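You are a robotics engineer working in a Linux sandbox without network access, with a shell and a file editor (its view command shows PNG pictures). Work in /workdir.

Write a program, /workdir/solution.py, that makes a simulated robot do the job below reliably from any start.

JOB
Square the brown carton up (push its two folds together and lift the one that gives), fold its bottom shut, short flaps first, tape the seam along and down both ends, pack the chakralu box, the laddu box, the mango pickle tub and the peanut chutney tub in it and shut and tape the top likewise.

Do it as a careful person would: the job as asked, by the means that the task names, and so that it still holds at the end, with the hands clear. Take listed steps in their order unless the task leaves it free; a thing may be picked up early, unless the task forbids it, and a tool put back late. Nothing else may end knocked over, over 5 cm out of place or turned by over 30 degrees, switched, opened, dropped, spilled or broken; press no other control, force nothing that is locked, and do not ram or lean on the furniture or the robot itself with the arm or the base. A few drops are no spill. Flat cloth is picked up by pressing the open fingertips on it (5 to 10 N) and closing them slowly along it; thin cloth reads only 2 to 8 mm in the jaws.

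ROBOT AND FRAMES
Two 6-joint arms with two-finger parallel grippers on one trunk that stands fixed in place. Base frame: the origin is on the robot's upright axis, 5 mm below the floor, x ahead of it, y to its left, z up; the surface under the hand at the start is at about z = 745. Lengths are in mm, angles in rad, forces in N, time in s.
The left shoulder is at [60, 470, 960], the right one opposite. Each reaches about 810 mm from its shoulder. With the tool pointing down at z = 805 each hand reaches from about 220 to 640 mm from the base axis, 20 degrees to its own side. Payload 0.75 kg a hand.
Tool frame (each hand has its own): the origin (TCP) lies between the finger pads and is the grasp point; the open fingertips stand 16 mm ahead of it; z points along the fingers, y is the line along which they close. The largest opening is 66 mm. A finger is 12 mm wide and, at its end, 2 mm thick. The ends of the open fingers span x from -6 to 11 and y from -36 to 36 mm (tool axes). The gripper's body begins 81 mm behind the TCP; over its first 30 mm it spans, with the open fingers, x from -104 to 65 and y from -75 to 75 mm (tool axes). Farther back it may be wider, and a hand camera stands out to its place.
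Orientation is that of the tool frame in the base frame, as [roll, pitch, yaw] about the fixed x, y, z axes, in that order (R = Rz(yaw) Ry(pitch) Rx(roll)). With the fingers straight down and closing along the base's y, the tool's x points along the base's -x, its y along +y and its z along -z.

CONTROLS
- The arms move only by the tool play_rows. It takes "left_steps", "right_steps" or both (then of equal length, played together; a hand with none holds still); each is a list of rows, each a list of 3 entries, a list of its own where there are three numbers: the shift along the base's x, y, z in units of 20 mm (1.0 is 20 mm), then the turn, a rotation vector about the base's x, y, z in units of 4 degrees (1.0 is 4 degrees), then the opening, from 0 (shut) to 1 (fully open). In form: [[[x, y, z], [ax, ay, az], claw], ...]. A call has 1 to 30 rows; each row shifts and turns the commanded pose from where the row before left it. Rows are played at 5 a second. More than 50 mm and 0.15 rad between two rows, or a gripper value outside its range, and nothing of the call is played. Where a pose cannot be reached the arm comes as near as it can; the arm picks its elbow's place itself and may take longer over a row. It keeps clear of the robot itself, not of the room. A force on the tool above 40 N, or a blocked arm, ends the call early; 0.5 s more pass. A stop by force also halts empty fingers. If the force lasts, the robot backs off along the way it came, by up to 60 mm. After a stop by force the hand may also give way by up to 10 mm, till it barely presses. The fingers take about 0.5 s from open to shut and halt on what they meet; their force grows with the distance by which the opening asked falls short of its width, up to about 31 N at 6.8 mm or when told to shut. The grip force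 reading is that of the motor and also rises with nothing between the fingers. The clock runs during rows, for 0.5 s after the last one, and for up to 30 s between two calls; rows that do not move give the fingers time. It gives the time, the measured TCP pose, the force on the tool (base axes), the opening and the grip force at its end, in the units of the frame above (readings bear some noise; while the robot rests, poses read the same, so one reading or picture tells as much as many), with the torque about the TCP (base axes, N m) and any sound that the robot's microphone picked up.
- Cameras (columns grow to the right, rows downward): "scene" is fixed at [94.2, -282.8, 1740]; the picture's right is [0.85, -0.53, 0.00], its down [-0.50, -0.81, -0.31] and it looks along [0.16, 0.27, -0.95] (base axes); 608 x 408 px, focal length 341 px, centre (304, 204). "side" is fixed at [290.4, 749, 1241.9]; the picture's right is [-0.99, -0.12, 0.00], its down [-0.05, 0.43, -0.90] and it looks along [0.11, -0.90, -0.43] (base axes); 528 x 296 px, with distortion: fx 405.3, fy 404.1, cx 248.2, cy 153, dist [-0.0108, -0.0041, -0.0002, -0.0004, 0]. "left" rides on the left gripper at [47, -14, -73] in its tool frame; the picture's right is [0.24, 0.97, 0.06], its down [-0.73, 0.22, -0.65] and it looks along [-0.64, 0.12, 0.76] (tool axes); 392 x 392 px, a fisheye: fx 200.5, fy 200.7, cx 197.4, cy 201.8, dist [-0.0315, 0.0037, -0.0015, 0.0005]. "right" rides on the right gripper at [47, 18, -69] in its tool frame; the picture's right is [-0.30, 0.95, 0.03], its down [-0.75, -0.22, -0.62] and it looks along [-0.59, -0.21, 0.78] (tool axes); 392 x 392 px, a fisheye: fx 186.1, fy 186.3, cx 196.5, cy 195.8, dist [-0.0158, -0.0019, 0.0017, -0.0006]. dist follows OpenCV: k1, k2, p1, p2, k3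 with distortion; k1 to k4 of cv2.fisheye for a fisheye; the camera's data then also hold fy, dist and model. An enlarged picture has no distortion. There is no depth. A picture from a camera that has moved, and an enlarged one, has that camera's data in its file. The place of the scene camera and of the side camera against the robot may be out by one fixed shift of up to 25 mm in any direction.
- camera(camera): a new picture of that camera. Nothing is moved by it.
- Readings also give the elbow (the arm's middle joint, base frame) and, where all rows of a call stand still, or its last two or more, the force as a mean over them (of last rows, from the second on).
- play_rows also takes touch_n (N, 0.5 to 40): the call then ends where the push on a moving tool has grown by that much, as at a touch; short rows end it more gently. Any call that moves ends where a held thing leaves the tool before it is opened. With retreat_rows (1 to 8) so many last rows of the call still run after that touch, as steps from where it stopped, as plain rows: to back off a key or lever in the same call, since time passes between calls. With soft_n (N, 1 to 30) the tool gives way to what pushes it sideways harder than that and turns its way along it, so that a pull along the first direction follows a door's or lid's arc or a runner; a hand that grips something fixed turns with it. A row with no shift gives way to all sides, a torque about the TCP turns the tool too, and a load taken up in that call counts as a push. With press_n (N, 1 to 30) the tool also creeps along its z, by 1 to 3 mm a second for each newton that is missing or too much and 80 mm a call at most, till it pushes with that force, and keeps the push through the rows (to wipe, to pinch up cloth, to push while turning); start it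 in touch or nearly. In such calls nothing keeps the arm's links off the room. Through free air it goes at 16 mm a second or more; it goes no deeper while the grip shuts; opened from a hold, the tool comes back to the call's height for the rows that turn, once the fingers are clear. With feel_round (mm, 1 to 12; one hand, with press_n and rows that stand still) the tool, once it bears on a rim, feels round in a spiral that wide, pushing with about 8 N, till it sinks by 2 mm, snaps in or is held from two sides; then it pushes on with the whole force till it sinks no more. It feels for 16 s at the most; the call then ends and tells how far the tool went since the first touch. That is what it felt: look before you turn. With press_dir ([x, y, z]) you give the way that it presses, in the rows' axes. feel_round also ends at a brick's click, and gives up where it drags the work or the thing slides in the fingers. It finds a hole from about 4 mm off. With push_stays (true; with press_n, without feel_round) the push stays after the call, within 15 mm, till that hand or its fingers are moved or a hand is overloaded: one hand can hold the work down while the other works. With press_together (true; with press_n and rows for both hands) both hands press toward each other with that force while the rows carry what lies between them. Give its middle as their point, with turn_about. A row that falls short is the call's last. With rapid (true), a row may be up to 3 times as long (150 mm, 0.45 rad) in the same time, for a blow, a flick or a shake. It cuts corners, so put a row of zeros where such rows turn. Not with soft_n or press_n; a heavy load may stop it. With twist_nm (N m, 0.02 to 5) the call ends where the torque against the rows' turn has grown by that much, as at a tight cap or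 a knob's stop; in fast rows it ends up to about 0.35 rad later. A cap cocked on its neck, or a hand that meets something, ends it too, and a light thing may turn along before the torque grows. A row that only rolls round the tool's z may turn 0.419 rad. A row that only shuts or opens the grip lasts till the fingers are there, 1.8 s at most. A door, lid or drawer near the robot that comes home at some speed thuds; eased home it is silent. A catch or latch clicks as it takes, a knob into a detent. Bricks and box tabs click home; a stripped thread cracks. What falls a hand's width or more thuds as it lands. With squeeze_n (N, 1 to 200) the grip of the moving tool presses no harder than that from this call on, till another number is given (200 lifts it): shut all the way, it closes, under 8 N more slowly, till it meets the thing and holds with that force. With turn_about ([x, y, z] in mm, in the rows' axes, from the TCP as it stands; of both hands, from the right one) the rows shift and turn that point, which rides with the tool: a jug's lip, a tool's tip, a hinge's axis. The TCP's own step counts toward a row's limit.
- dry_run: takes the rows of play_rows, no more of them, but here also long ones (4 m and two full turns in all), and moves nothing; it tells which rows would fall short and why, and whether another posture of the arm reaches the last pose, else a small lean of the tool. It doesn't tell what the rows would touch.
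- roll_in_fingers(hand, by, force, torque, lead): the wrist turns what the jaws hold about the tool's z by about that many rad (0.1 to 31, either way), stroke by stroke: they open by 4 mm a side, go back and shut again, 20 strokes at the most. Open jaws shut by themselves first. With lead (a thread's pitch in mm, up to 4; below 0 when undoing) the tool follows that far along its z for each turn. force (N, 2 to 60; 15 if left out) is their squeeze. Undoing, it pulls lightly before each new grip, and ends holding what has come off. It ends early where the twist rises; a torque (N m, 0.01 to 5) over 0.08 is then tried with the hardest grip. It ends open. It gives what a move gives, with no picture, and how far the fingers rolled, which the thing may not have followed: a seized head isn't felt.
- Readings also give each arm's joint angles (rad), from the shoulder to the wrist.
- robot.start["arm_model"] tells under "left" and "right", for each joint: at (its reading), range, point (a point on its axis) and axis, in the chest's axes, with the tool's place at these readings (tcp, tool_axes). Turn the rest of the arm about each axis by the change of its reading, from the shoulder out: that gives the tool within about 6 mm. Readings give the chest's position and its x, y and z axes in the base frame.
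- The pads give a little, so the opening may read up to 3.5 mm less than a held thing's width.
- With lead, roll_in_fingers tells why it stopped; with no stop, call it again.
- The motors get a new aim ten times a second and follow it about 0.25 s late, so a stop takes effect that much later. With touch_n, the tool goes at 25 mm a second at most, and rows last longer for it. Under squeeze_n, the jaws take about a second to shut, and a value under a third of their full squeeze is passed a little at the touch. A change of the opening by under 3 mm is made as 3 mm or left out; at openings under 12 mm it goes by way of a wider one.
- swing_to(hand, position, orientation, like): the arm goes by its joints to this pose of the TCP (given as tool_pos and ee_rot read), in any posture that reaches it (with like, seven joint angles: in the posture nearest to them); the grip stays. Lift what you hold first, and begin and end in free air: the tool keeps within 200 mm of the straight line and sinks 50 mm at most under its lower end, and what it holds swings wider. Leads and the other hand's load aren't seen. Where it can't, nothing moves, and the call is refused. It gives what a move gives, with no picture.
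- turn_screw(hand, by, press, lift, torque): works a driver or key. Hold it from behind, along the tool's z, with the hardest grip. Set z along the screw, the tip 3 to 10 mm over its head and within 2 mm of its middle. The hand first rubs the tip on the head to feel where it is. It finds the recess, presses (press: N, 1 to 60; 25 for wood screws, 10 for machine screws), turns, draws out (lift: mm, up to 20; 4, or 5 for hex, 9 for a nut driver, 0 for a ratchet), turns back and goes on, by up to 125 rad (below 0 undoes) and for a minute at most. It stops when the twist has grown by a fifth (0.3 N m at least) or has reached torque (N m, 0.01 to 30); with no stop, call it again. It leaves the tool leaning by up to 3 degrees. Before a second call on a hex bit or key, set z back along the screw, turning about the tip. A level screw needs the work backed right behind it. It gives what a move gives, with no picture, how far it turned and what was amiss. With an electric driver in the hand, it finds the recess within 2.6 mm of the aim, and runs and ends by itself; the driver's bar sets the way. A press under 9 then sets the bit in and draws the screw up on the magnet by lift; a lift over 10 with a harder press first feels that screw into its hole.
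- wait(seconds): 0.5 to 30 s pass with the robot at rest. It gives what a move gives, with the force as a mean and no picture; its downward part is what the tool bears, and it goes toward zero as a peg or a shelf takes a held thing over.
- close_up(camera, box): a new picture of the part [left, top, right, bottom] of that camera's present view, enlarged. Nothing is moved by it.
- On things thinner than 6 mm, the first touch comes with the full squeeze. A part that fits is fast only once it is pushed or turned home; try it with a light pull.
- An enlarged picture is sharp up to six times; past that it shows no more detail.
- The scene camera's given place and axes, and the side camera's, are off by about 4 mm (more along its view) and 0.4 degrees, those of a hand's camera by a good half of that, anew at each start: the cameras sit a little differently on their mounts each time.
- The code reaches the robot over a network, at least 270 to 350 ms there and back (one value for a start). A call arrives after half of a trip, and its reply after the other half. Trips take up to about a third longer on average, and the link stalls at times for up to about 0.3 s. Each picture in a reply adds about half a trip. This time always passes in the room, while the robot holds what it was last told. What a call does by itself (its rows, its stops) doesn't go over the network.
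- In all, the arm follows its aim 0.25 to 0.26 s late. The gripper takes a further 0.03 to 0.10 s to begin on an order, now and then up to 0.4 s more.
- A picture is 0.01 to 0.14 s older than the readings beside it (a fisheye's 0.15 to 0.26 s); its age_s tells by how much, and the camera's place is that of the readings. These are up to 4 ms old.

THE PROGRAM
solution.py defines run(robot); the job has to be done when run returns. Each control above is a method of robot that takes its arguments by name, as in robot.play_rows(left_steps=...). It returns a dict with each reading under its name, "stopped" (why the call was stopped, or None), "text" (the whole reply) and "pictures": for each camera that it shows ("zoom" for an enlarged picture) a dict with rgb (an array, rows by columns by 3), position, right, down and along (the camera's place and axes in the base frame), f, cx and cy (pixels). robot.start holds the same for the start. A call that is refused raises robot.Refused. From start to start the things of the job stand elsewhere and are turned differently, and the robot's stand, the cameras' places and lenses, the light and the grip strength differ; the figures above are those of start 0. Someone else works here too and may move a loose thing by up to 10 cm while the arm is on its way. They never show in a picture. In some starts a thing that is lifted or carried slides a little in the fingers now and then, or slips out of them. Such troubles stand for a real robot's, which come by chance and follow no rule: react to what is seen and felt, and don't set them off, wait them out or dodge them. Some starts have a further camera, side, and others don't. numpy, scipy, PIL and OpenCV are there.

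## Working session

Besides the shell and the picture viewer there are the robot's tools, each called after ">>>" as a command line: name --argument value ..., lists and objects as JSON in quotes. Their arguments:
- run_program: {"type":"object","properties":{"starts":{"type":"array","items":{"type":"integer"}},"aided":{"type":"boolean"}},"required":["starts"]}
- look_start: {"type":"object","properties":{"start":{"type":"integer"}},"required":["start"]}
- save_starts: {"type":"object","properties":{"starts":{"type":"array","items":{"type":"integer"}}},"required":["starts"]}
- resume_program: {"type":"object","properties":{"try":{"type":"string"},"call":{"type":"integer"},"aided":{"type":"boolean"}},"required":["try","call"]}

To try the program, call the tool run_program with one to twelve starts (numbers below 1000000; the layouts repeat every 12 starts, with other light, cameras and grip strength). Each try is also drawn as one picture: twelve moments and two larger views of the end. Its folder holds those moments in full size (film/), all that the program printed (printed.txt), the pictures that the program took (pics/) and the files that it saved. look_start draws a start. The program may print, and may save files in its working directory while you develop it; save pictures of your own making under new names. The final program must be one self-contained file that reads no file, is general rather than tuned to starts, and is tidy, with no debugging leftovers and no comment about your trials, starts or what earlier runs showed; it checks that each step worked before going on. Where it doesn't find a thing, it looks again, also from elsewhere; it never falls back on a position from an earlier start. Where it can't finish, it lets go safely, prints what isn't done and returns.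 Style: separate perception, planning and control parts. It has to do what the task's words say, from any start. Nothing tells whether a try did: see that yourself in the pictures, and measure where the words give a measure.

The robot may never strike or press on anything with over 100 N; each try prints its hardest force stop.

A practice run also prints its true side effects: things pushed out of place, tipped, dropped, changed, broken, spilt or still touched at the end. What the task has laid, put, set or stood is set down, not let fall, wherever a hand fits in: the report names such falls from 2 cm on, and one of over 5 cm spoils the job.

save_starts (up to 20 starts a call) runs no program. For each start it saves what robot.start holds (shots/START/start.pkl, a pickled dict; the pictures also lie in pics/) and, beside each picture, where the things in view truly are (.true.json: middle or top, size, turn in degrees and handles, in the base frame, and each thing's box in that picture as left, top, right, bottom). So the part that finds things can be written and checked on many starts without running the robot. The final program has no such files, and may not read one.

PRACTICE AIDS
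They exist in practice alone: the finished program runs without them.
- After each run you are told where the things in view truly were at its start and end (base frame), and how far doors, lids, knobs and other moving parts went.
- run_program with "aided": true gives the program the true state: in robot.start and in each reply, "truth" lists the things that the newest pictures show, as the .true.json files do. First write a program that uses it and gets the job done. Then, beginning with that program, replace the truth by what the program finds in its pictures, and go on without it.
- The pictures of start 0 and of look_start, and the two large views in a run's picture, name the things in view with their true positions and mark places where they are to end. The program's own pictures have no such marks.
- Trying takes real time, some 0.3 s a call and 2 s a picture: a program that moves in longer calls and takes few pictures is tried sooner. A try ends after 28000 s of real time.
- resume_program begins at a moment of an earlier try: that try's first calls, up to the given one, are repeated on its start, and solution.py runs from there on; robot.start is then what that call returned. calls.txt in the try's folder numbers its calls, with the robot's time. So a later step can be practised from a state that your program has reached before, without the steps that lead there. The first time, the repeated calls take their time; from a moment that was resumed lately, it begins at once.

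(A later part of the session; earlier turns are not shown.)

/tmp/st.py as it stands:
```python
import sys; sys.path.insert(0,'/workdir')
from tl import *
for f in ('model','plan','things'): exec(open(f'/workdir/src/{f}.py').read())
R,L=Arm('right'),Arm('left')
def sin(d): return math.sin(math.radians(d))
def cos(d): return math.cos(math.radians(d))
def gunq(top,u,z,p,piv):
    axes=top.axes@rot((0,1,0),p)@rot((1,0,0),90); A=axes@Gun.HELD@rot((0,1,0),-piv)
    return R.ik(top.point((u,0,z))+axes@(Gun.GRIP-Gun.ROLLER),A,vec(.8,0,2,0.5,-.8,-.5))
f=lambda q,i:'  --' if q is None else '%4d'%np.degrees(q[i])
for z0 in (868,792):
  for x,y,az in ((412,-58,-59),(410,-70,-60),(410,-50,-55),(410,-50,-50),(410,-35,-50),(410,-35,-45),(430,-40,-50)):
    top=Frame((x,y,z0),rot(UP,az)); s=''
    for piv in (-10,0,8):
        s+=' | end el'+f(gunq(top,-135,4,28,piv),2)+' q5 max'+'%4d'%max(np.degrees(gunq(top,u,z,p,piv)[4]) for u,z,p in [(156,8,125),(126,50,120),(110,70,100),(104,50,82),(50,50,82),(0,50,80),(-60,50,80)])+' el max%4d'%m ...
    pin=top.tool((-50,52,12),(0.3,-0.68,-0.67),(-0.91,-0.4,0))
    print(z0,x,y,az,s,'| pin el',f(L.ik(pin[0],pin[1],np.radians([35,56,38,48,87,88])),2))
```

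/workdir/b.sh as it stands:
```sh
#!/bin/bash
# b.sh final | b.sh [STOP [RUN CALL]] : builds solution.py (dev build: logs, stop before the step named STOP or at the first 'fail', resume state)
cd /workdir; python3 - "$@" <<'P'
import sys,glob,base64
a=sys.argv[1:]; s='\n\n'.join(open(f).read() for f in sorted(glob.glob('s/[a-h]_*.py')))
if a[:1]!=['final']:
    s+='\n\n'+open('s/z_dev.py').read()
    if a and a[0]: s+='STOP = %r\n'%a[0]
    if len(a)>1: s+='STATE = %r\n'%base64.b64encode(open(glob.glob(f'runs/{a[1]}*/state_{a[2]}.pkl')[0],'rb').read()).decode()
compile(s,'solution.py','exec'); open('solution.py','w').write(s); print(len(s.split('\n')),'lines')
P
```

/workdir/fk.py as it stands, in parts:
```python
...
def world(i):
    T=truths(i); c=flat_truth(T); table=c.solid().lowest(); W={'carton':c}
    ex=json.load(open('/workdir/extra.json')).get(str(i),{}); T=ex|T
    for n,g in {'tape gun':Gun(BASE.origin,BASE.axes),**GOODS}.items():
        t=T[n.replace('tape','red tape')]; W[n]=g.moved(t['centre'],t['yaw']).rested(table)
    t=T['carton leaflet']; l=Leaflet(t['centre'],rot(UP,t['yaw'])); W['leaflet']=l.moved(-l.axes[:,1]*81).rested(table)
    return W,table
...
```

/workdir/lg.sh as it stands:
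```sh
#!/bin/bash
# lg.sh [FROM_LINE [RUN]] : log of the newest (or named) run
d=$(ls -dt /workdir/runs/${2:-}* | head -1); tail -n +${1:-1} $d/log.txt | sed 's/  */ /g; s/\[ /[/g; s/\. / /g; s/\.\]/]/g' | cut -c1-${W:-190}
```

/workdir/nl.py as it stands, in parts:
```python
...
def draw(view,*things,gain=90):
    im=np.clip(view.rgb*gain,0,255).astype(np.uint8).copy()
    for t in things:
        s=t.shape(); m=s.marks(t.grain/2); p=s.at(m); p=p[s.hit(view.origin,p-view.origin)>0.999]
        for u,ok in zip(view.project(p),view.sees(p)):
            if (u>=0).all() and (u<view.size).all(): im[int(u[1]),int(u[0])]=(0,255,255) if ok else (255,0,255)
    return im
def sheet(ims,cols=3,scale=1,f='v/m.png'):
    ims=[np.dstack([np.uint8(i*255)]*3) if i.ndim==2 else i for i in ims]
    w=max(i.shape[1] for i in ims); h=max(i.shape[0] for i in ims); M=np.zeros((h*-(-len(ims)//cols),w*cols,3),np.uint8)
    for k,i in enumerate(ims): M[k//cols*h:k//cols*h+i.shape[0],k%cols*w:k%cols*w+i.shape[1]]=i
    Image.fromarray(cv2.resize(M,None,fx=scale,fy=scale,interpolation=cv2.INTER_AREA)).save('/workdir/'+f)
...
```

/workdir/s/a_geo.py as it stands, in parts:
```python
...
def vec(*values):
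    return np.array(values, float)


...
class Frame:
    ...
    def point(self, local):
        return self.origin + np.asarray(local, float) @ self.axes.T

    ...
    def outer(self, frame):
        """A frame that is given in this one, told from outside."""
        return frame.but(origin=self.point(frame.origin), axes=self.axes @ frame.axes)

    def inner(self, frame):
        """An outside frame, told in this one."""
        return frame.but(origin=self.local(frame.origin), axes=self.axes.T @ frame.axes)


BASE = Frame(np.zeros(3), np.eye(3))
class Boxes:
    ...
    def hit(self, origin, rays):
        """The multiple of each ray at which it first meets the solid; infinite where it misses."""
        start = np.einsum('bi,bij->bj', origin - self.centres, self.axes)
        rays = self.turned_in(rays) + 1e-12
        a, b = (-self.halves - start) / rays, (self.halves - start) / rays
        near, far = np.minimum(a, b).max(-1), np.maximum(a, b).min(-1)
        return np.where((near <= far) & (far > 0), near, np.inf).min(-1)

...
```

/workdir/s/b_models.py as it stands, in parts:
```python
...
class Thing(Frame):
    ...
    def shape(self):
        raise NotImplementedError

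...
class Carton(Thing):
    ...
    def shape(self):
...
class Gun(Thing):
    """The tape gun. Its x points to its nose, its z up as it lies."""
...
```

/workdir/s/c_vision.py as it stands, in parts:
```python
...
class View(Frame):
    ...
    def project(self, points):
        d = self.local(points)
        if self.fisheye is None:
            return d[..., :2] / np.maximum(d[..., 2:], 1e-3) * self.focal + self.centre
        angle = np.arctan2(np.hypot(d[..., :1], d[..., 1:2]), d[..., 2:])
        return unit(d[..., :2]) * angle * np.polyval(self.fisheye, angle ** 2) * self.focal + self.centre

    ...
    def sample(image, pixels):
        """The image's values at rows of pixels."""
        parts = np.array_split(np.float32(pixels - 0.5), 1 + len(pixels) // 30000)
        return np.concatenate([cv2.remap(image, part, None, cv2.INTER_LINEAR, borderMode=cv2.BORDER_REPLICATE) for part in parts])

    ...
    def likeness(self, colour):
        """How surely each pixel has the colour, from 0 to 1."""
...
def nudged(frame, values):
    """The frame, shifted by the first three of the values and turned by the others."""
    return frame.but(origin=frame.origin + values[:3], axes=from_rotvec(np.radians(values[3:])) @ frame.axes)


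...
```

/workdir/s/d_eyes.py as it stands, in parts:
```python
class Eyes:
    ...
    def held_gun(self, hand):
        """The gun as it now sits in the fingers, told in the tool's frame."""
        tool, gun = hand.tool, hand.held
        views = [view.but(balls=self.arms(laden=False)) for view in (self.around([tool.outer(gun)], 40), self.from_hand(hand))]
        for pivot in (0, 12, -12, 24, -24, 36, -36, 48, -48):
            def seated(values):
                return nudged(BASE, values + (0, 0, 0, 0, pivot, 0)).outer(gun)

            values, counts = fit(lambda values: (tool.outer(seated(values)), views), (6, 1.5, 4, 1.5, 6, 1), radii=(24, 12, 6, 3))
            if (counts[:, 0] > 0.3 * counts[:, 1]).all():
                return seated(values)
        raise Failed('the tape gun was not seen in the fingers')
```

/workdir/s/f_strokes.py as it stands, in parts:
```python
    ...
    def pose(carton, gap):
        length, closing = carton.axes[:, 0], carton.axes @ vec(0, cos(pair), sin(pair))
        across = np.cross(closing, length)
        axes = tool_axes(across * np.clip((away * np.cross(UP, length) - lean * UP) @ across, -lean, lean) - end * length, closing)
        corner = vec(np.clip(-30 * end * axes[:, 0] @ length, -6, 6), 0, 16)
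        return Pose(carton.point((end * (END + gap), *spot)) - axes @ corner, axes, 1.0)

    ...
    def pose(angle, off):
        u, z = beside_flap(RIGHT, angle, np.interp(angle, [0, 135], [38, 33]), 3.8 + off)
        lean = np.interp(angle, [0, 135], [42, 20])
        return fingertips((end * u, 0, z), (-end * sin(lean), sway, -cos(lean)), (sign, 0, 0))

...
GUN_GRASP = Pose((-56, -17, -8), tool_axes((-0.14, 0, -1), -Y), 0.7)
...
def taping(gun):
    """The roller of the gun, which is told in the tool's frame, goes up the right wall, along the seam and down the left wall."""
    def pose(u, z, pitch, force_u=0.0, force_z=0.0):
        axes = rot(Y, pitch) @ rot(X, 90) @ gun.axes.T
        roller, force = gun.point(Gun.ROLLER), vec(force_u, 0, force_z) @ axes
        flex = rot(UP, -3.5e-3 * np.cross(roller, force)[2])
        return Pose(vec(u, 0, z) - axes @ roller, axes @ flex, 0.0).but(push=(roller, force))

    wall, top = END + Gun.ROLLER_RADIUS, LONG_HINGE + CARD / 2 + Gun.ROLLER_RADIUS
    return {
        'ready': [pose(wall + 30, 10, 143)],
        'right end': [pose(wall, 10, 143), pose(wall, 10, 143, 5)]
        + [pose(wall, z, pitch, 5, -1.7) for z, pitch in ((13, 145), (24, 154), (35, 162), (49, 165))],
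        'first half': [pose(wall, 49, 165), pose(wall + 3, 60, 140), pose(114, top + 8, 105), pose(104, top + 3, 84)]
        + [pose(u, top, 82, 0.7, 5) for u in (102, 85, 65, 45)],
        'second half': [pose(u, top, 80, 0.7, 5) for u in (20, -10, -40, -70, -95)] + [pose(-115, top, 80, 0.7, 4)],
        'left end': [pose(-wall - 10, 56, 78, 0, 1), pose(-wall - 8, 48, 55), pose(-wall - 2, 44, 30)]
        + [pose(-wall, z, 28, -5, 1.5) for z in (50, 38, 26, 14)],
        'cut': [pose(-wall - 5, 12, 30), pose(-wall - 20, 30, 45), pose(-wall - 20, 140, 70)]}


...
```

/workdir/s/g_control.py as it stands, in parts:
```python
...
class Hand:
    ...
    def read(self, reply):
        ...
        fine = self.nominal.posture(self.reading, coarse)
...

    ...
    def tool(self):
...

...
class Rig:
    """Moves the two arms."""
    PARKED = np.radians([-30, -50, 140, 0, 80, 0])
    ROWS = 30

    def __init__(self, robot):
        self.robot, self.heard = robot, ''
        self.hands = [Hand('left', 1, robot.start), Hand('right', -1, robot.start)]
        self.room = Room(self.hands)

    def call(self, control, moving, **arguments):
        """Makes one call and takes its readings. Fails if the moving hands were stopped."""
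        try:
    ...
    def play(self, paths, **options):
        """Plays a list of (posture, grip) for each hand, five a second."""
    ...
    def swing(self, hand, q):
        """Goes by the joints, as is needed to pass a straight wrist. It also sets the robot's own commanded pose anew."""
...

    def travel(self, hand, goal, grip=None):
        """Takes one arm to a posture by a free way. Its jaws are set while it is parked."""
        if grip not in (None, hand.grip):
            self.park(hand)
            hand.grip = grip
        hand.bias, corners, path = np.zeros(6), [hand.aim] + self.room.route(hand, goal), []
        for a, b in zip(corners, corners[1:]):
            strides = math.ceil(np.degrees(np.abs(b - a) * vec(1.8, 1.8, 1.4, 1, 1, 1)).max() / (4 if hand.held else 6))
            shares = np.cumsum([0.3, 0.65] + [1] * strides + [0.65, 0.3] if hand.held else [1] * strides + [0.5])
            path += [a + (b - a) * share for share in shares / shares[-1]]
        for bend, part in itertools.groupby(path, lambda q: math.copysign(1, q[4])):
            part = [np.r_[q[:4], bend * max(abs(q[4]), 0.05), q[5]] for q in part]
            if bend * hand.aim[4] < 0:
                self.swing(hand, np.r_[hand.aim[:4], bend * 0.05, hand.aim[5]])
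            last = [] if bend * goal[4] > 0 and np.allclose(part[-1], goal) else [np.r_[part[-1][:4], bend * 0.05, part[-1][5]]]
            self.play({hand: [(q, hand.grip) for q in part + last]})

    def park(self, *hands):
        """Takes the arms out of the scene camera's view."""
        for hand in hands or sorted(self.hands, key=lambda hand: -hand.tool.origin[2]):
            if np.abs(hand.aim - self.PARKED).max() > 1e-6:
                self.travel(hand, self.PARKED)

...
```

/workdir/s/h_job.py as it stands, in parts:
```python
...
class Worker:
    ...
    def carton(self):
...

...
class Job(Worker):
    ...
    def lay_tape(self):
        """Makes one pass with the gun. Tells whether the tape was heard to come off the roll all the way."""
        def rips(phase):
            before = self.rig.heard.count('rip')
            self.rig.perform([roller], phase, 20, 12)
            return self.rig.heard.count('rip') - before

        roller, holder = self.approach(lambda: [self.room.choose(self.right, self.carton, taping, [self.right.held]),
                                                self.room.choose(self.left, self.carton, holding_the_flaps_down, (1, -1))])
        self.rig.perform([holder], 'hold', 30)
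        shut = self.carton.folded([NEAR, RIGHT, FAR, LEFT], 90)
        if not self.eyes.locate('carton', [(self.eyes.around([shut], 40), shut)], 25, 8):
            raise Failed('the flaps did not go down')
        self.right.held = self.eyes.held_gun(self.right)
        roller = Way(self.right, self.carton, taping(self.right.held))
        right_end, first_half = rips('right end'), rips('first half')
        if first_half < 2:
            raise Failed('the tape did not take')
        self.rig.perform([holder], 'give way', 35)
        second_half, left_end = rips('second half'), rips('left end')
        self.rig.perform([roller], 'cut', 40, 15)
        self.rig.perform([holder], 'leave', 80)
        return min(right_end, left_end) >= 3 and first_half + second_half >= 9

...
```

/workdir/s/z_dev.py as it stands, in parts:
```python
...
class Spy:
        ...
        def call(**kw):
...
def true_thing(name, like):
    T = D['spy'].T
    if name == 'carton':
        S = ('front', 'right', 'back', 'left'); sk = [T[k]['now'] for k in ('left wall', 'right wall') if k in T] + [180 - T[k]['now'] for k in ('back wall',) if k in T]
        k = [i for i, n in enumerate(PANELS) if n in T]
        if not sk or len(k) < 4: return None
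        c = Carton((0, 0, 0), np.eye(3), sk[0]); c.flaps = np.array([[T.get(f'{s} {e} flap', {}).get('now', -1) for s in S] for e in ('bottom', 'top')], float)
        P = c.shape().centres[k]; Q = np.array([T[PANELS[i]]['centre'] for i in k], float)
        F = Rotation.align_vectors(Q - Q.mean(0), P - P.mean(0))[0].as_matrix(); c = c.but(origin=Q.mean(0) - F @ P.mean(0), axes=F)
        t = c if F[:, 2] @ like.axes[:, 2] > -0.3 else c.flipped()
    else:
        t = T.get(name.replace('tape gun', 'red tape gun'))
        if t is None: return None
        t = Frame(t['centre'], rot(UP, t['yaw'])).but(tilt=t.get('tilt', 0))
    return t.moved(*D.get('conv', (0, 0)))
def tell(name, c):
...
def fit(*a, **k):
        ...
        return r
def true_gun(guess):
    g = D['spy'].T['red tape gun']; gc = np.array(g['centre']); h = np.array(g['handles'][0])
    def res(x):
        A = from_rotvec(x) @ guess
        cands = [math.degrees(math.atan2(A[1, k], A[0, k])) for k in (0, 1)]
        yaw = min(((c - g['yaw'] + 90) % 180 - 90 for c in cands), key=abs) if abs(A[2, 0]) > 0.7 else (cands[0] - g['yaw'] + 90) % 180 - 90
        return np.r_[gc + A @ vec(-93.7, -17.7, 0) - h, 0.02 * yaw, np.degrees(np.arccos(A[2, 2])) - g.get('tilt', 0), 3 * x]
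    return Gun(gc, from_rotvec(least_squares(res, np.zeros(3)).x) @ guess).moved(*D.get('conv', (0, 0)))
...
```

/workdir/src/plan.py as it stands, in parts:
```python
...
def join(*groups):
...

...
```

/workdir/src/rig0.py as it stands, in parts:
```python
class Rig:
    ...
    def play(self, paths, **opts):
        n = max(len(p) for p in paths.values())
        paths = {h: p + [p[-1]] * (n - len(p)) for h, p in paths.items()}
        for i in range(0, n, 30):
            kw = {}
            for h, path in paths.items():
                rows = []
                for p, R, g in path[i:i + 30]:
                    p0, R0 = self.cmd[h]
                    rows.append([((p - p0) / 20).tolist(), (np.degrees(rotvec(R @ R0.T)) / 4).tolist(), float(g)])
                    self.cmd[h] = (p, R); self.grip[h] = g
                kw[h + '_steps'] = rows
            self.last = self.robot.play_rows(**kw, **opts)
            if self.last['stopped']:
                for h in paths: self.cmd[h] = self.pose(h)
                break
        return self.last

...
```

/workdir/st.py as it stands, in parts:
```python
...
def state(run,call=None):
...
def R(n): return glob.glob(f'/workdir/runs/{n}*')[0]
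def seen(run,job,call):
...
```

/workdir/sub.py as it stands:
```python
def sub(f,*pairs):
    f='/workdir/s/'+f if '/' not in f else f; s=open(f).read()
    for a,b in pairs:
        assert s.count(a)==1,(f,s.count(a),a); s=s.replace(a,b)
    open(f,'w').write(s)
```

View /workdir/v/m.png

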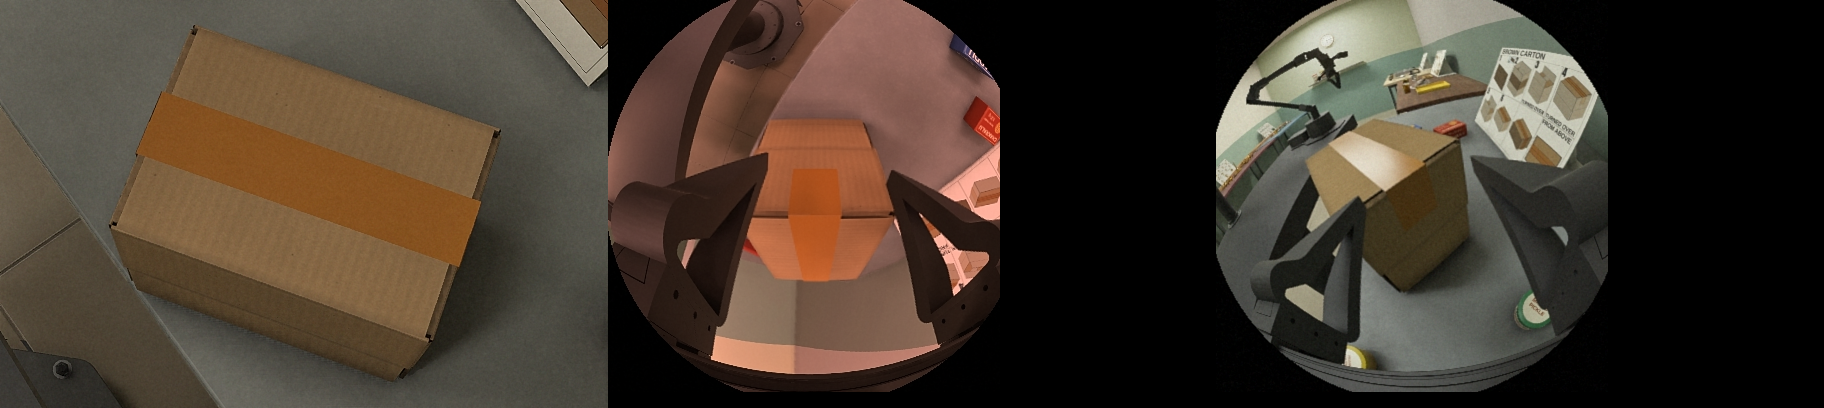

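```bash
cd /workdir && python3 - <<'P'
from sub import sub
s=open('s/g_control.py').read()
a=s.index('        for bend, part in'); b=s.index('    def park(')
s=s[:a]+'''        rows = []
        for q in path:
            if q[4] * (rows[-1][0] if rows else hand.aim)[4] < 0:
                before, after = (np.r_[q[:4], math.copysign(self.BENT, side * q[4]), q[5]] for side in (-1, 1))
                self.play({hand: rows + [(before, hand.grip)]})
                self.swing(hand, after)
                rows = []
            rows.append((np.r_[q[:4], math.copysign(max(abs(q[4]), self.BENT), q[4]), q[5]], hand.grip))
        self.play({hand: rows})

'''+s[b:]
s=s.replace("    ROWS = 30\n","    ROWS, BENT = 30, 0.05\n")
open('s/g_control.py','w').write(s)
sub('f_strokes.py',("[pose(wall + 30, 10, 143)]","[pose(wall + 30, 5, 143)]"),("[pose(wall, 10, 143), pose(wall, 10, 143, 5)]","[pose(wall, 5, 143), pose(wall, 5, 143, 5)]"),
("((13, 145), (24, 154), (35, 162), (49, 165))","((9, 145), (22, 154), (34, 162), (45, 165))"),
("pose(-wall - 2, 44, 30)]","pose(-wall - 2, 40, 30)]"),("for z in (50, 38, 26, 14)]","for z in (42, 34, 24, 14)]"))
sub('h_job.py',("min(right_end, left_end) >= 3","min(right_end, left_end) >= 2"))
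sub('d_eyes.py',("(counts[:, 0] > 0.3 * counts[:, 1]).all()","counts[0, 0] > 0.33 * counts[0, 1]"))
P
./b.sh fail 082 369
```

```text
1848 lines
```

>>> resume_program --try "082_start11" --call 369 --aided true

```text
start 11: the program ran to its end; ended at 2131 s after 352 calls; force stops 0; side effects: none; picture: runs/083_start11/film.png
truly, at the start (base frame, mm): brown carton middle [446.0, 51.0, 744.0], turned -79.0 degrees; chakralu box middle [569.0, 262.0, 762.0], turned -157.0 degrees; brown carton inside top [402.0, 43.0, 820.0], turned -79.0 degrees; laddu box middle [435.0, 315.0, 760.0], turned -155.0 degrees; mango pickle tub middle [531.0, -264.0, 761.0], turned -56.0 degrees; peanut chutney tub middle [350.0, -313.0, 761.0], turned -83.0 degrees; brown carton back bottom flap middle [386.0, -113.0, 753.0], turned to 0.0 degrees (shut 90.0, open 0.0); brown carton back wall middle [474.0, -96.0, 753.0], turned to 178.0 degrees (shut 90.0, open 0.0); brown carton left bottom flap middle [356.0, 70.0, 750.0], turned to 0.0 degrees (shut 90.0, open 0.0); brown carton front bottom flap middle [359.0, 35.0, 744.0], turned to 0.0 degrees (shut 90.0, open 0.0); brown carton left wall middle [440.0, 85.0, 750.0], turned to 2.0 degrees (shut 90.0, open 0.0); brown carton back top flap middle [561.0, -80.0, 753.0], turned to 0.0 degrees (shut 90.0, open 0.0); brown carton left top flap middle [523.0, 101.0, 750.0], turned to 0.0 degrees (shut 90.0, open 0.0); brown carton front top flap middle [533.0, 67.0, 744.0], turned to 0.0 degrees (shut 90.0, open 0.0); red tape gun middle [482.0, -432.0, 771.0], turned -3.0 degrees
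truly, at the end (base frame, mm): brown carton middle [470.0, -15.0, 794.0], turned -55.0 degrees; chakralu box middle [473.0, -100.0, 769.0], turned -144.0 degrees; laddu box middle [393.0, 18.0, 768.0], turned 35.0 degrees; mango pickle tub middle [433.0, -36.0, 765.0], turned -55.0 degrees; red tape gun middle [483.0, -432.0, 771.0], turned -3.0 degrees
truly, parts that move: brown carton back bottom flap turns from 90 (shut) to 0 (open) degrees: 0 at the start, 0 to 90.3 on the way, 90 at the end; brown carton back wall turns from 90 (shut) to 0 (open) degrees: 178 at the start, 90.1 to 178 on the way, 90.2 at the end; brown carton left bottom flap turns from 90 (shut) to 0 (open) degrees: 0 at the start, 0 to 90.3 on the way, 89.7 at the end; brown carton front bottom flap turns from 90 (shut) to 0 (open) degrees: 0 at the start, 0 to 90.3 on the way, 90 at the end; brown carton left wall turns from 90 (shut) to 0 (open) degrees: 2 at the start, 2 to 89.9 on the way, 89.8 at the end; brown carton back top flap turns from 90 (shut) to 0 (open) degrees: 0 at the start, 0 to 90.3 on the way, 90.2 at the end; brown carton left top flap turns from 90 (shut) to 0 (open) degrees: 0 at the start, -1.1 to 130.5 on the way, 90 at the end; brown carton front top flap turns from 90 (shut) to 0 (open) degrees: 0 at the start, 0 to 90.6 on the way, 90.3 at the end
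The carton is packed and taped.
```

```bash
cd /workdir && W=150 ./lg.sh 1
```

```text
#369 == turn the carton over t 1049.3 wall 0 cpu 1
#375 at ['press', 'carry', 'leave'] r 0.24 l 0.35
#376 press r [9.6 -11.6 2.7] F26 w66 l [-3.1 1.3 -1.4] F28 w66 | c [413 -62 868] -53 180 tip -0 sk 90 [-1, 0, 1, 0]
#378 carry r [13.2 -14.3 2.2] F15 w66 l [4.4 5.6 2.9] F19 w66 | c [431 -30 820] -71 -90 tip 0 sk 90 [90, 90, 90, 90]
#379 leave r [1.2 0 2.5] F13 w66 l [0.4 -0.5 1 ] F13 w66 | c [425 -27 820] -71 90 tip 0 sk 90 [-1, 0, 1, 0]
#380 see carton [430 -27.5 820.9] -70.7 roll 90 skew 90 | err [5.3 -0.2 0.7] 0.1 roll 90 tip 0 skew 90 [[-1, 0, 1, 0], [90, 90, 90, 90]] [165, 178] r4
#392 at ['press', 'carry', 'leave'] r 0.16 l 0.35
#393 press r [9.5 -11.2 -1.7] F18 w66 l [4.7 6.7 -1 ] F24 w66 | c [432 -30 821] -71 90 tip -0 sk 90 [-1, 0, 1, 0]
#395 carry r [9.1 -11.9 1.7] F22 w66 l [3.1 5.9 0.7] F24 w66 | c [419 -32 794] -70 180 tip -0 sk 90 [90, 90, 90, 90]
#396 leave r [0.4 -0.5 -0.4] F14 w66 l [0.6 -0.4 1.1] F13 w66 | c [417 -30 794] -70 0 tip 0 sk 90 [1, 0, 1, 0]
#397 see carton [420.7 -30.1 794.6] -70.7 roll 0 skew 91 | err [3.8 -0.1 0.5] -0.9 roll 0 tip -0 skew 90 [[-1, 0, 1, 0], [90, 90, 90, 90]] [147, 180] 
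#404 == pack the chakralu box t 1152.7 wall 71 cpu 2
#410 at ['press', 'carry', 'leave'] r 0.35 l 0.35
#411 press r [10.1 -13.9 -1.9] F17 w66 l [0.5 4.9 -1.4] F29 w66 | c [419 -34 794] -71 0 tip -0 sk 90 [-1, 0, 1, 0]
#412 carry r [10.7 -14.8 -6.3] F18 w66 l [1.1 5.2 -1.9] F21 w66 | c [402 34 794] -80 0 tip 0 sk 90 [-1, 0, 1, 0]
#413 leave r [-0.6 -0.4 -0.8] F14 w66 l [-0.4 -1 0.6] F12 w66 | c [399 36 794] -80 0 tip -0 sk 90 [1, 0, -1, 0]
#414 see carton [404.3 36.8 794.6] -79.9 roll 0 skew 90 | err [5.7 0.3 0.5] 0.1 roll 0 tip -0 skew 90 [[1, 0, -1, 0], [90, 90, 90, 90]] [140, 179] r40
#422 at ['over', 'reach', 'lift'] l 0.35
#424 see chakralu [574.3 261.8 762 ] 22.6 | err [5.3 -0.2 -0 ] -0.4 tilt 0 [92, 92] r20
#425 over l [-1.2 -2.1 -0.4] F5 w66
#427 reach l [0.3 0.4 -0.3] F4 w66
#430 lift l [-0.1 -0.5 1.3] F7 w54
#432 at ['lower'] l 0.25
#434 lower l [1.1 3 6 ] F17 w54 | c [399 36 794] -80 0 tip 0 sk 90 [1, 0, 1, -1]
#440 see carton [403.5 35.4 794.6] -80.5 roll 0 skew 91 [145, 179] r40
#440 == pack the laddu box t 1245.4 wall 137 cpu 3
#442 at ['over', 'reach', 'lift'] l 0.35
#444 see laddu [438.9 314.6 760.9] 24.2 | err [3.9 -0.4 0.9] -0.8 tilt 0 [76, 84] r20
#445 over l [0.5 -0.7 -0.1] F6 w66
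#446 reach l [0.6 -0.7 -0.5] F6 w66
#449 lift l [-0.3 0.3 0.9] F9 w52
#453 at ['lower'] l 0.35
#455 lower l [3.1 3.4 6.8] F9 w52 | c [399 36 794] -80 0 tip -0 sk 90 [1, -1, 1, -1]
#461 see carton [404.7 36.7 794.6] -79.9 roll 0 skew 90 [141, 179] r40
#461 == pack the mango pickle tub t 1302.3 wall 181 cpu 3
#467 at ['press', 'carry', 'leave'] r 0.35 l 0.35
#468 press r [8 -12.1 -4.9] F21 w66 l [1.4 7.8 -1.6] F27 w66 | c [402 35 794] -80 0 tip -0 sk 90 [-1, 0, 1, -1]
#469 carry r [3.1 -11.4 -5.6] F18 w66 l [8 9.8 -1.3] F21 w66 | c [411 -79 794] -93 0 tip -0 sk 90 [1, 0, -1, -1]
#470 leave r [-2.1 0.3 -1 ] F12 w66 l [-0.2 -0.8 1.5] F14 w66 | c [408 -78 794] -93 0 tip -0 sk 90 [1, 0, -1, -1]
#471 see carton [414.2 -77.3 794.6] -93.3 roll 0 skew 90 | err [5.8 1 0.5] 0.1 roll 0 tip -0 skew 90 [[1, 0, -1, -1], [90, 90, 90, 90]] [147, 180] r40
#478 at ['over', 'reach', 'lift'] r 0.35
#480 see mango [603.1 -263.1 762 ] -56.1 | err [8.1 0.9 1 ] -0.0 tilt 0 [61, 61] r20
#481 over r [-2.6 -1.3 -0.2] F5 w66
#484 reach r [0.1 -1 0 ] F5 w66
#487 lift r [-1.4 0.4 1.6] F8 w53
#490 at ['lower'] r 0.35
#492 lower r [-0.9 -1 5.5] F12 w53 | c [408 -78 794] -93 0 tip -0 sk 90 [1, 0, 1, -1]
#497 see carton [414.2 -77.3 794.6] -93.3 roll 0 skew 90 [145, 180] r40
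#497 == pack the peanut chutney tub t 1399.2 wall 249 cpu 4
#499 at ['over', 'reach', 'lift'] r 0.35
#501 see peanut [355.8 -311.7 762 ] -56.0 | err [5.8 1.3 1 ] -0.0 tilt 0 [69, 69] r20
#502 over r [-0.6 -1.1 0.4] F6 w66
#503 reach r [-0.6 -1.2 0.3] F5 w66
#506 lift r [-1.8 -0.3 0.8] F9 w53
#509 at ['lower'] r 0.19
#511 lower r [-1.6 -0.5 4.7] F6 w53 | c [408 -78 794] -94 0 tip -0 sk 90 [1, -1, 0, -1]
#517 see carton [414.1 -77.3 794.6] -93.3 roll 0 skew 90 [159, 180] r40
#517 == fold the top's short flaps t 1450.0 wall 288 cpu 5
#522 at ['press', 'carry', 'leave'] r 0.26 l 0.35
#523 press r [4 -13 -4] F22 w66 l [5.4 8.4 -2.2] F29 w66 | c [413 -78 794] -94 0 tip 0 sk 90 [-1, 0, 0, -1]
#524 carry r [10.7 -15.9 -0.7] F17 w66 l [-0.8 1.6 -2.3] F10 w66 | c [410 -61 794] -57 0 tip -0 sk 90 [-1, 0, 0, -1]
#525 leave r [-1.2 -0.7 0.7] F16 w66 l [0.4 -1.3 0.9] F12 w66 | c [407 -57 794] -56 0 tip -0 sk 90 [-1, 0, 0, -1]
#526 see carton [412.3 -55.8 794.6] -56.3 roll 0 skew 91 | err [5.2 0.8 0.5] 0.2 roll 0 tip -0 skew 90 [[-1, 0, 0, -1], [90, 90, 90, 90]] [174, 188] r
#539 at ['fold', 'leave'] l 0.27 r 0.29
#541 fold l [5.5 0.7 7.1] F9 w0 r [-4.7 0.7 3.4] F8 w0 | c [408 -58 794] -56 0 tip -0 sk 90 [1, 131, 0, 129]
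#543 leave l [0.7 -0.5 1.4] F13 w0 r [0.3 -0.3 -0.1] F6 w0 | c [408 -58 794] -56 0 tip -0 sk 90 [1, 80, 0, 79]
#551 see carton [413.7 -57.6 794.6] -56.0 roll 0 skew 90 [174, 187] r40
#552 flap_angles [80, 80]
#552 == fold the top's far flap t 1574.7 wall 385 cpu 6
#558 at ['fold', 'leave'] l 0.30 r 0.19
#559 lower r [0.1 0.2 0.2] F5 w59 | c [408 -58 794] -56 0 tip -0 sk 90 [1, 80, 0, 79]
#560 wedge r [0.5 0.6 7.7] F14 w57 | c [408 -58 794] -56 0 tip -0 sk 90 [0, 97, 0, 95]
#564 fold l [5.5 -1.9 17.3] F15 w0 | c [408 -58 794] -56 0 tip 0 sk 90 [1, 97, 91, 95]
#566 leave r [-0.1 -0.6 0.2] F6 w27 | c [408 -58 794] -56 0 tip -0 sk 90 [0, 91, 90, 91]
#568 leave l [0.6 -0.7 0.2] F7 w0 | c [408 -58 794] -56 0 tip -0 sk 90 [0, 87, 53, 87]
#574 see carton [413.5 -57.7 794.6] -55.9 roll 0 skew 90 [167, 168] r40
#575 flap_angles [54]
#575 == fold the top's near flap t 1668.9 wall 471 cpu 6
#580 at ['touch', 'fold', 'leave'] r 0.35 l 0.35
#581 touch r [-1.8 -0.5 -0.2] F11 w66 l [1 -0 1.9] F15 w0 | c [408 -58 794] -56 0 tip 0 sk 90 [1, 87, 53, 87]
#593 leave r [-0.5 0.1 -1.4] F12 w66 l [-1.2 -1 -0.8] F13 w0 | c [407 -59 794] -55 0 tip 0 sk 90 [53, 87, 52, 87]
#599 see carton [412.4 -58.7 794.6] -54.9 roll 0 skew 90 [158, 162] r40
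#600 flap_angles [50]
#600 == tape the top t 1750.7 wall 552 cpu 7
#603 at ['over', 'reach', 'lift'] r {'table': 5} 0.23
#605 see tape [489.3 -429.5 771.3] -16.0 | err [3.3 0.5 0.3] -0.0 tilt 0 [80, 89] r20
#606 over r [0.5 0.8 0.5] F5 w46
#607 reach r [0.4 0 0.3] F4 w46
#611 lift r [-0.4 0.5 -1.6] F17 w20
#621 at ['right end', 'first half', 'second half'] r 0.30 l 0.23
#622 hold l [16.1 0.5 47.7] F31 w33 | c [407 -59 794] -55 0 tip 0 sk 90 [90, 90, 90, 90]
#623 see carton [412.3 -58.7 794.6] -54.9 roll 0 skew 91 | err [5.3 0.5 0.4] 0.3 roll 0 tip 0 skew 90 [[90, 90, 90, 90], [90, 90, 90, 90]] [133, 145] 
#625 held gun [2.8 -0.9 -3.5 -0.6 -0.9 -1.7] [[78, 174]]
#625 roller err [5.1 5.4 -2.5]
#626 play_rows heard: rip
#627 play_rows heard: rip, rip
#627 right end r [-1.9 2.7 6.8] F12 w20 roller [121.9 -5.5 50.9] | c [407 -59 794] -55 0 tip 0 sk 90 [90, 90, 90, 90]
#632 play_rows heard: rip, rip, rip
#632 first half r [0.5 1.4 0.3] F12 w20 roller [40.6 -3.8 63.9] | c [407 -59 794] -55 0 tip 0 sk 90 [90, 90, 90, 90]
#634 give way l [13.1 -0.7 45.9] F27 w0 | c [407 -59 794] -55 0 tip 0 sk 90 [90, 90, 90, 90]
#635 play_rows heard: rip, rip, rip
#636 play_rows heard: rip, rip
#636 second half r [-2.4 0.5 -16.4] F12 w20 roller [-130 -10.9 49.1] | c [407 -59 794] -55 0 tip 0 sk 90 [90, 90, 90, 90]
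#639 play_rows heard: rip
#639 left end r [8 4.6 -6 ] F12 w20 roller [-128.6 -5.6 -0.6] | c [407 -59 794] -55 0 tip -0 sk 90 [90, 90, 90, 90]
#641 play_rows heard: snap
#641 cut r [0.7 0.5 2.4] F18 w20 roller [-158.8 -6.3 141.5] | c [407 -59 794] -55 0 tip -0 sk 90 [90, 90, 90, 90]
#642 leave l [-0.7 1.3 0.3] F7 w0 | c [407 -59 794] -55 0 tip 0 sk 90 [90, 90, 90, 90]
#652 at ['right end', 'first half', 'second half'] r 0.28 l 0.23
#653 hold l [17 -0.8 48 ] F30 w33 | c [407 -59 794] -55 0 tip 0 sk 90 [90, 90, 90, 90]
#654 see carton [412.3 -58.7 794.6] -54.9 roll 0 skew 91 | err [5.5 0.3 0.4] 0.3 roll 0 tip 0 skew 90 [[90, 90, 90, 90], [90, 90, 90, 90]] [133, 145] 
#656 held gun [-0.5 2 -1.3 -3.8 -0.3 1.6] [[89, 184]]
#656 roller err [2 2.5 3 ]
#657 play_rows heard: rip, snap, rip
#658 play_rows heard: rip
#658 right end r [-1.6 2.3 7.3] F13 w20 roller [122.6 -3.4 51 ] | c [407 -59 794] -55 0 tip 0 sk 90 [90, 90, 90, 90]
#663 play_rows heard: rip, rip, rip
#663 first half r [1.2 0 1.2] F12 w19 roller [43.8 -7 63.8] | c [407 -59 794] -55 0 tip 0 sk 90 [90, 90, 90, 90]
#665 give way l [12.8 -1.7 46 ] F32 w0 | c [407 -59 794] -55 0 tip 0 sk 90 [90, 90, 90, 90]
#666 play_rows heard: rip, rip, rip
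#667 play_rows heard: rip, rip, rip
#667 second half r [-2.5 -1.5 -11.1] F12 w19 roller [-126.4 -15.7 53.8] | c [407 -59 794] -55 0 tip 0 sk 90 [90, 90, 90, 90]
#670 play_rows heard: rip, rip
#670 left end r [5.9 0.8 -4.3] F12 w20 roller [-130.4 -16.3 2.2] | c [407 -59 794] -55 0 tip 0 sk 90 [90, 90, 90, 90]
#672 play_rows heard: snap
#672 cut r [0.5 -1.6 4.7] F18 w19 roller [-155.3 -16 143.5] | c [407 -59 794] -55 0 tip 0 sk 90 [90, 90, 90, 90]
#673 leave l [0.1 1.3 0.7] F7 w0 | c [407 -59 794] -55 0 tip 0 sk 90 [90, 90, 90, 90]
#687 ready r [0.4 -1.2 -0.8] F6 w46
#690 see tape [494.4 -429.5 771.3] -15.4 | err [7.4 -0.5 0.3] 0.6 tilt 0 [153, 172] r40
#691 see carton [412.4 -58.7 794.6] -55.0 roll 0 skew 90 [160, 160] r40
#692 taped True
#698 taped True
#704 taped True
#704 == put the tape gun back t 2098.6 wall 979 cpu 9
#707 at ['over', 'reach', 'lift'] r 0.08
#709 see tape [494.5 -428.2 771.3] -15.0 | err [7.5 0.8 0.3] 1.0 tilt 0 [118, 126] r20
#710 over r [0.2 -0.7 -0.9] F6 w46
#711 reach r [-0.7 -1.1 -0.6] F6 w46
#714 lift r [-1 -1.3 -2 ] F6 w22
#715 carry r [0.5 -0.7 -2.1] F12 w22
#718 leave r [0.4 -0.6 -1.8] F9 w47
#721 see tape [490.4 -432.7 771.3] -3.1 | err [7.4 -0.7 0.3] -0.1 tilt 0 [162, 174] r40
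#721 == end t 2130.5 wall 1000
```

```bash
cd /workdir
cat > t1.py <<'P'
from st import *
import nl
exec(open('s/z_dev.py').read().split("def true_gun")[1].split('@hook')[0].join(['def true_gun','']).replace("D['spy'].T","TT").replace("D.get('conv', (0, 0))","(vec(4.7,0.4,0.6),0)"))
for rn,ns in(('081',(296,297)),('082',(296,297)),('082',(324,325)),('083',(624,625)),('083',(655,656))):
    run=R(rn); job,_,conv=state(run,ns[0]); vs=[seen(run,job,n)[0] for n in ns]; TT=seen(run,job,ns[0])[1]; h=job.right; gun=GUN_GRASP.inner(Gun(BASE.origin,BASE.axes)); tool=h.tool
    for views,sp in((vs,(6,1.5,4,1.5,6,1)),(vs[:1],(3,3,3,0.5,8,1.5)),(vs[:1],(1,1,1,0.2,8,0.5))):
        best=None
        for pv in(0,12,-12):
            def seated(v): return nudged(BASE,v+(0,0,0,0,pv,0)).outer(gun)
            v,c=fit(lambda v:(tool.outer(seated(v)),views),sp,radii=(24,12,6,3))
            if c[0,0]>0.33*c[0,1]: break
        g=tool.outer(seated(v)); print(rn,v+(0,0,0,0,pv,0),c.tolist(),'err',(g.point(Gun.ROLLER)-true_gun(g.axes).point(Gun.ROLLER))@job.carton.axes)
    print()
P
python3 t1.py
```

```text
081 [ 2.5  1.2 -3.9 -1.  -1.9  0.6] [[66, 130], [22, 59]] err [-1.6  0.8  3.4]
081 [ 4.2 -0.3 -3.6 -0.8 -2.1 -0.3] [[71, 130]] err [-0.7  2.3 -1.4]
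081 [ 3.8 -0.4 -3.6 -0.3 -2.1 -0.2] [[71, 130]] err [-0.6  2.4 -0.7]

082 [ 2.7  1.4 -4.2 -0.5 -2.   0.4] [[63, 130], [18, 62]] err [-1.9  2.1  3.9]
082 [ 4.5  0.1 -3.9 -0.4 -2.1 -0.2] [[72, 130]] err [-1.7  3.2  0.3]
082 [ 4.2 -0.6 -3.8 -0.2 -2.1 -0.4] [[74, 130]] err [-0.7  3.6 -0.7]

082 [ 4.1 -1.6 -4.2 -0.7 -0.6 -0.9] [[74, 130], [15, 51]] err [ 0.6  2.6 -4.1]
082 [ 3.9 -1.7 -4.1 -0.6 -0.5 -0.6] [[72, 130]] err [ 0.4  2.4 -3. ]
082 [ 3.7 -1.2 -4.3 -0.3 -0.5 -0.6] [[72, 128]] err [ 0.1  2.4 -2.3]

083 [ 2.8 -0.9 -3.5 -0.6 -0.9 -1.7] [[69, 128], [9, 46]] err [ 2.7  1.3 -3.1]
083 [ 3.1  6.6 -4.8 -1.  -0.4  2.9] [[61, 133]] err [-9.4 -2.6 16.5]
083 [ 3.  -0.3 -3.4 -0.3 -0.7 -0.4] [[67, 129]] err [-0.1  0.7  1.5]

083 [ 2.3  1.1 -4.8 -4.5 -1.2 -0.1] [[66, 132], [22, 46]] err [-0.4 -1.6  2.3]
083 [ 3.6  1.3 -5.3 -1.6 -1.5 -1.1] [[55, 129]] err [-1.   0.5  0.3]
083 [ 3.7 -0.5 -4.6 -0.2 -1.5 -0.6] [[47, 130]] err [-1.2  1.9  1.2]
```

View /workdir/runs/083_start11/film.png

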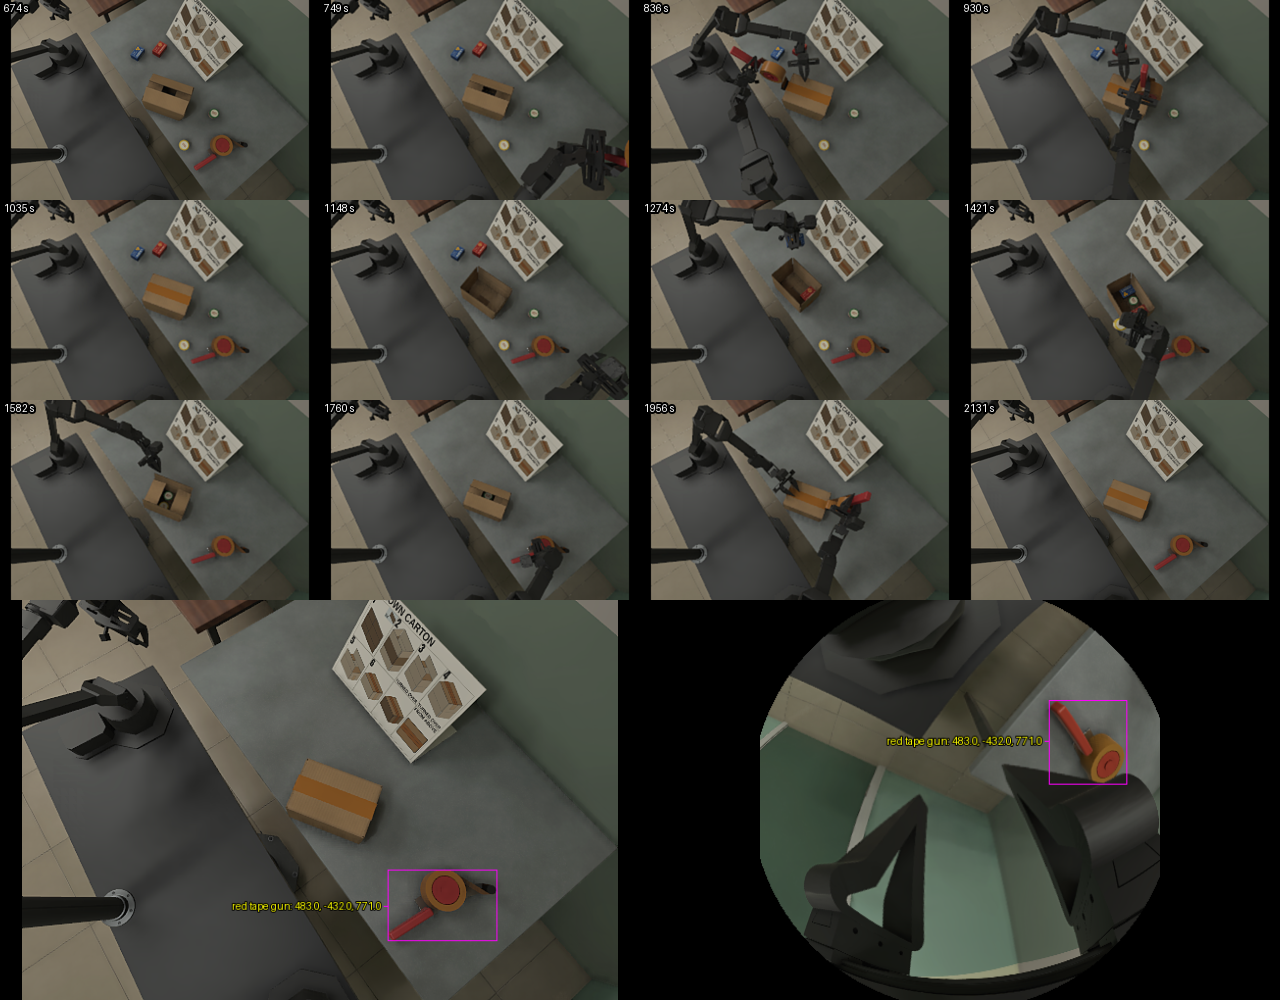

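```bash
cd /workdir && cat > t1.py <<'P'
from st import *
run=R('083'); ims=[]; ms=[]
for n,c in((440,'red'),(461,'blue'),(497,'green'),(517,'yellow')):
    job,_,conv=state(run,n); v=seen(run,job,n)[0]; ims.append(draw(v,gain=110)); ms.append(v.likeness(c))
    car=job.carton; P=car.point([(u,w,-15) for u in range(-104,105,4) for w in range(-70,71,4)]); ok=car.shape().hit(v.origin,P-v.origin)>1
    print(n,ok.mean().round(2),{k:int(16*v.sample(v.likeness(k),v.project(P[ok])[None]).sum()) for k in('red','blue','green','yellow')})
sheet(ims+ms,4,0.55)
sc=nudged(job.eyes.scene,job.eyes.offsets)
for px in((118,305),(270,232),(298,280),(296,262)):
    p=(np.array(px)-(22,0))*608/596; d=sc.axes@np.r_[(p-sc.centre)/sc.focal,1]; print(sc.origin+d*(835-sc.origin[2])/d[2])
P
python3 t1.py
```

```text
440 0.76 {'red': 4721, 'blue': 0, 'green': 0, 'yellow': 58}
461 0.76 {'red': 5242, 'blue': 3673, 'green': 0, 'yellow': 351}
497 0.86 {'red': 6305, 'blue': 3680, 'green': 787, 'yellow': 461}
517 0.86 {'red': 6634, 'blue': 3655, 'green': 785, 'yellow': 1451}
[-195.8    3.5  835. ]
[215.4 -44.2 835. ]
[ 211.5 -190.1  835. ]
[ 231.4 -148.7  835. ]
```

View /workdir/v/m.png

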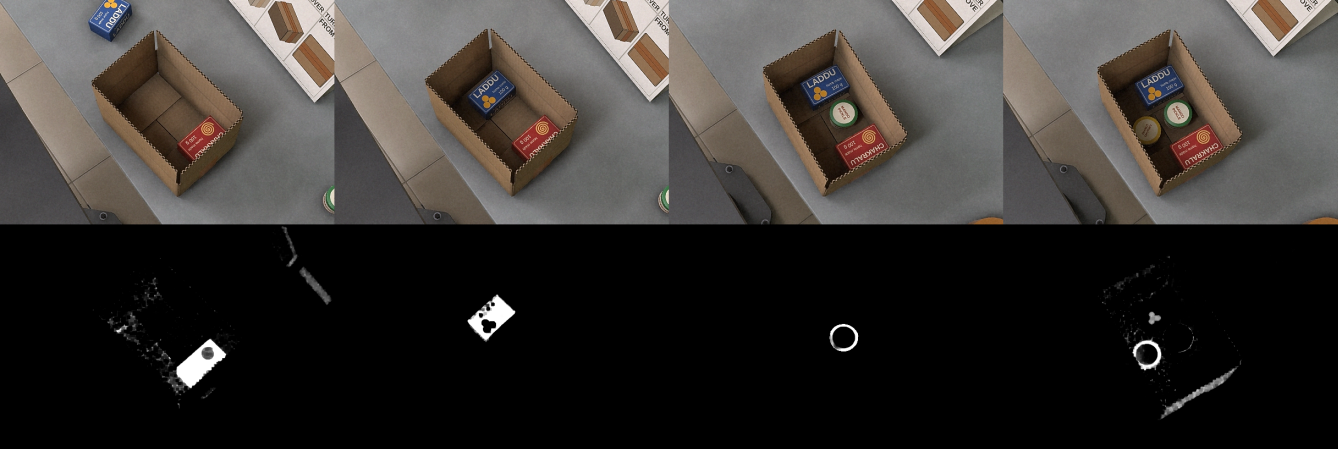

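```bash
cd /workdir && cat > t2.py <<'P'
from fk import *
for i in range(12):
    W,t=world(i); print(i,*['%s(%d,%d)%d'%(n[:4],*w.origin[:2],w.yaw if not getattr(w,'is_tub',0) else 0) for n,w in W.items()])
P
python3 t2.py; python3 fk.py -v 2 3 | cut -c1-200
```

```text
0 cart(358,-86)-92 tape(429,-516)-39 chak(543,200)178 ladd(318,220)-150 mang(238,-368)0 pean(361,-332)0 leaf(731,9)-97
1 cart(396,-6)-103 tape(699,-400)8 chak(590,280)-1 ladd(387,285)2 mang(445,-371)0 pean(375,-293)0 leaf(692,-3)-91
2 cart(447,-13)-81 tape(419,-451)74 chak(386,256)-31 ladd(482,213)0 mang(313,-324)0 pean(239,-401)0 leaf(685,-90)-97
3 cart(375,-158)-111 tape(537,-444)44 chak(324,263)-19 ladd(302,-395)-170 mang(227,-347)0 pean(530,184)0 leaf(641,-111)-89
4 cart(410,-18)-72 tape(542,-364)-29 chak(255,243)14 ladd(404,298)-2 mang(225,-286)0 pean(243,-365)0 leaf(645,24)-88
5 cart(478,9)-80 tape(725,-307)56 chak(428,282)-16 ladd(561,305)19 mang(372,-268)0 pean(465,-295)0 leaf(707,20)-79
6 cart(423,-1)-112 tape(550,-310)48 chak(493,277)-174 ladd(307,266)-167 mang(349,-254)0 pean(306,-375)0 leaf(663,61)-94
7 cart(346,5)-84 tape(405,-450)35 chak(352,273)14 ladd(308,-376)166 mang(484,275)0 pean(468,-323)0 leaf(664,-52)-84
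8 cart(402,-34)-87 tape(677,-331)-32 chak(411,295)-8 ladd(504,370)-25 mang(329,-281)0 pean(447,-258)0 leaf(664,-40)-79
9 cart(339,-17)-88 tape(560,-366)-45 chak(312,256)34 ladd(430,250)26 mang(353,-395)0 pean(242,-296)0 leaf(651,-5)-89
10 cart(442,-78)-81 tape(672,-445)41 chak(413,253)13 ladd(531,275)45 mang(351,-387)0 pean(430,-307)0 leaf(687,0)-92
11 cart(459,-22)-79 tape(482,-432)-3 chak(569,262)-157 ladd(435,315)-155 mang(531,-264)0 pean(350,-313)0 leaf(695,133)-88
== layout 2
Trying to square the carton up: the left hand has no room or reach for shifting[].
FAILED    calls 85 robot time 222 cpu 1
== layout 3
Trying to square the carton up: the right hand has no room or reach for shifting[].
FAILED    calls 91 robot time 234 cpu 1
```

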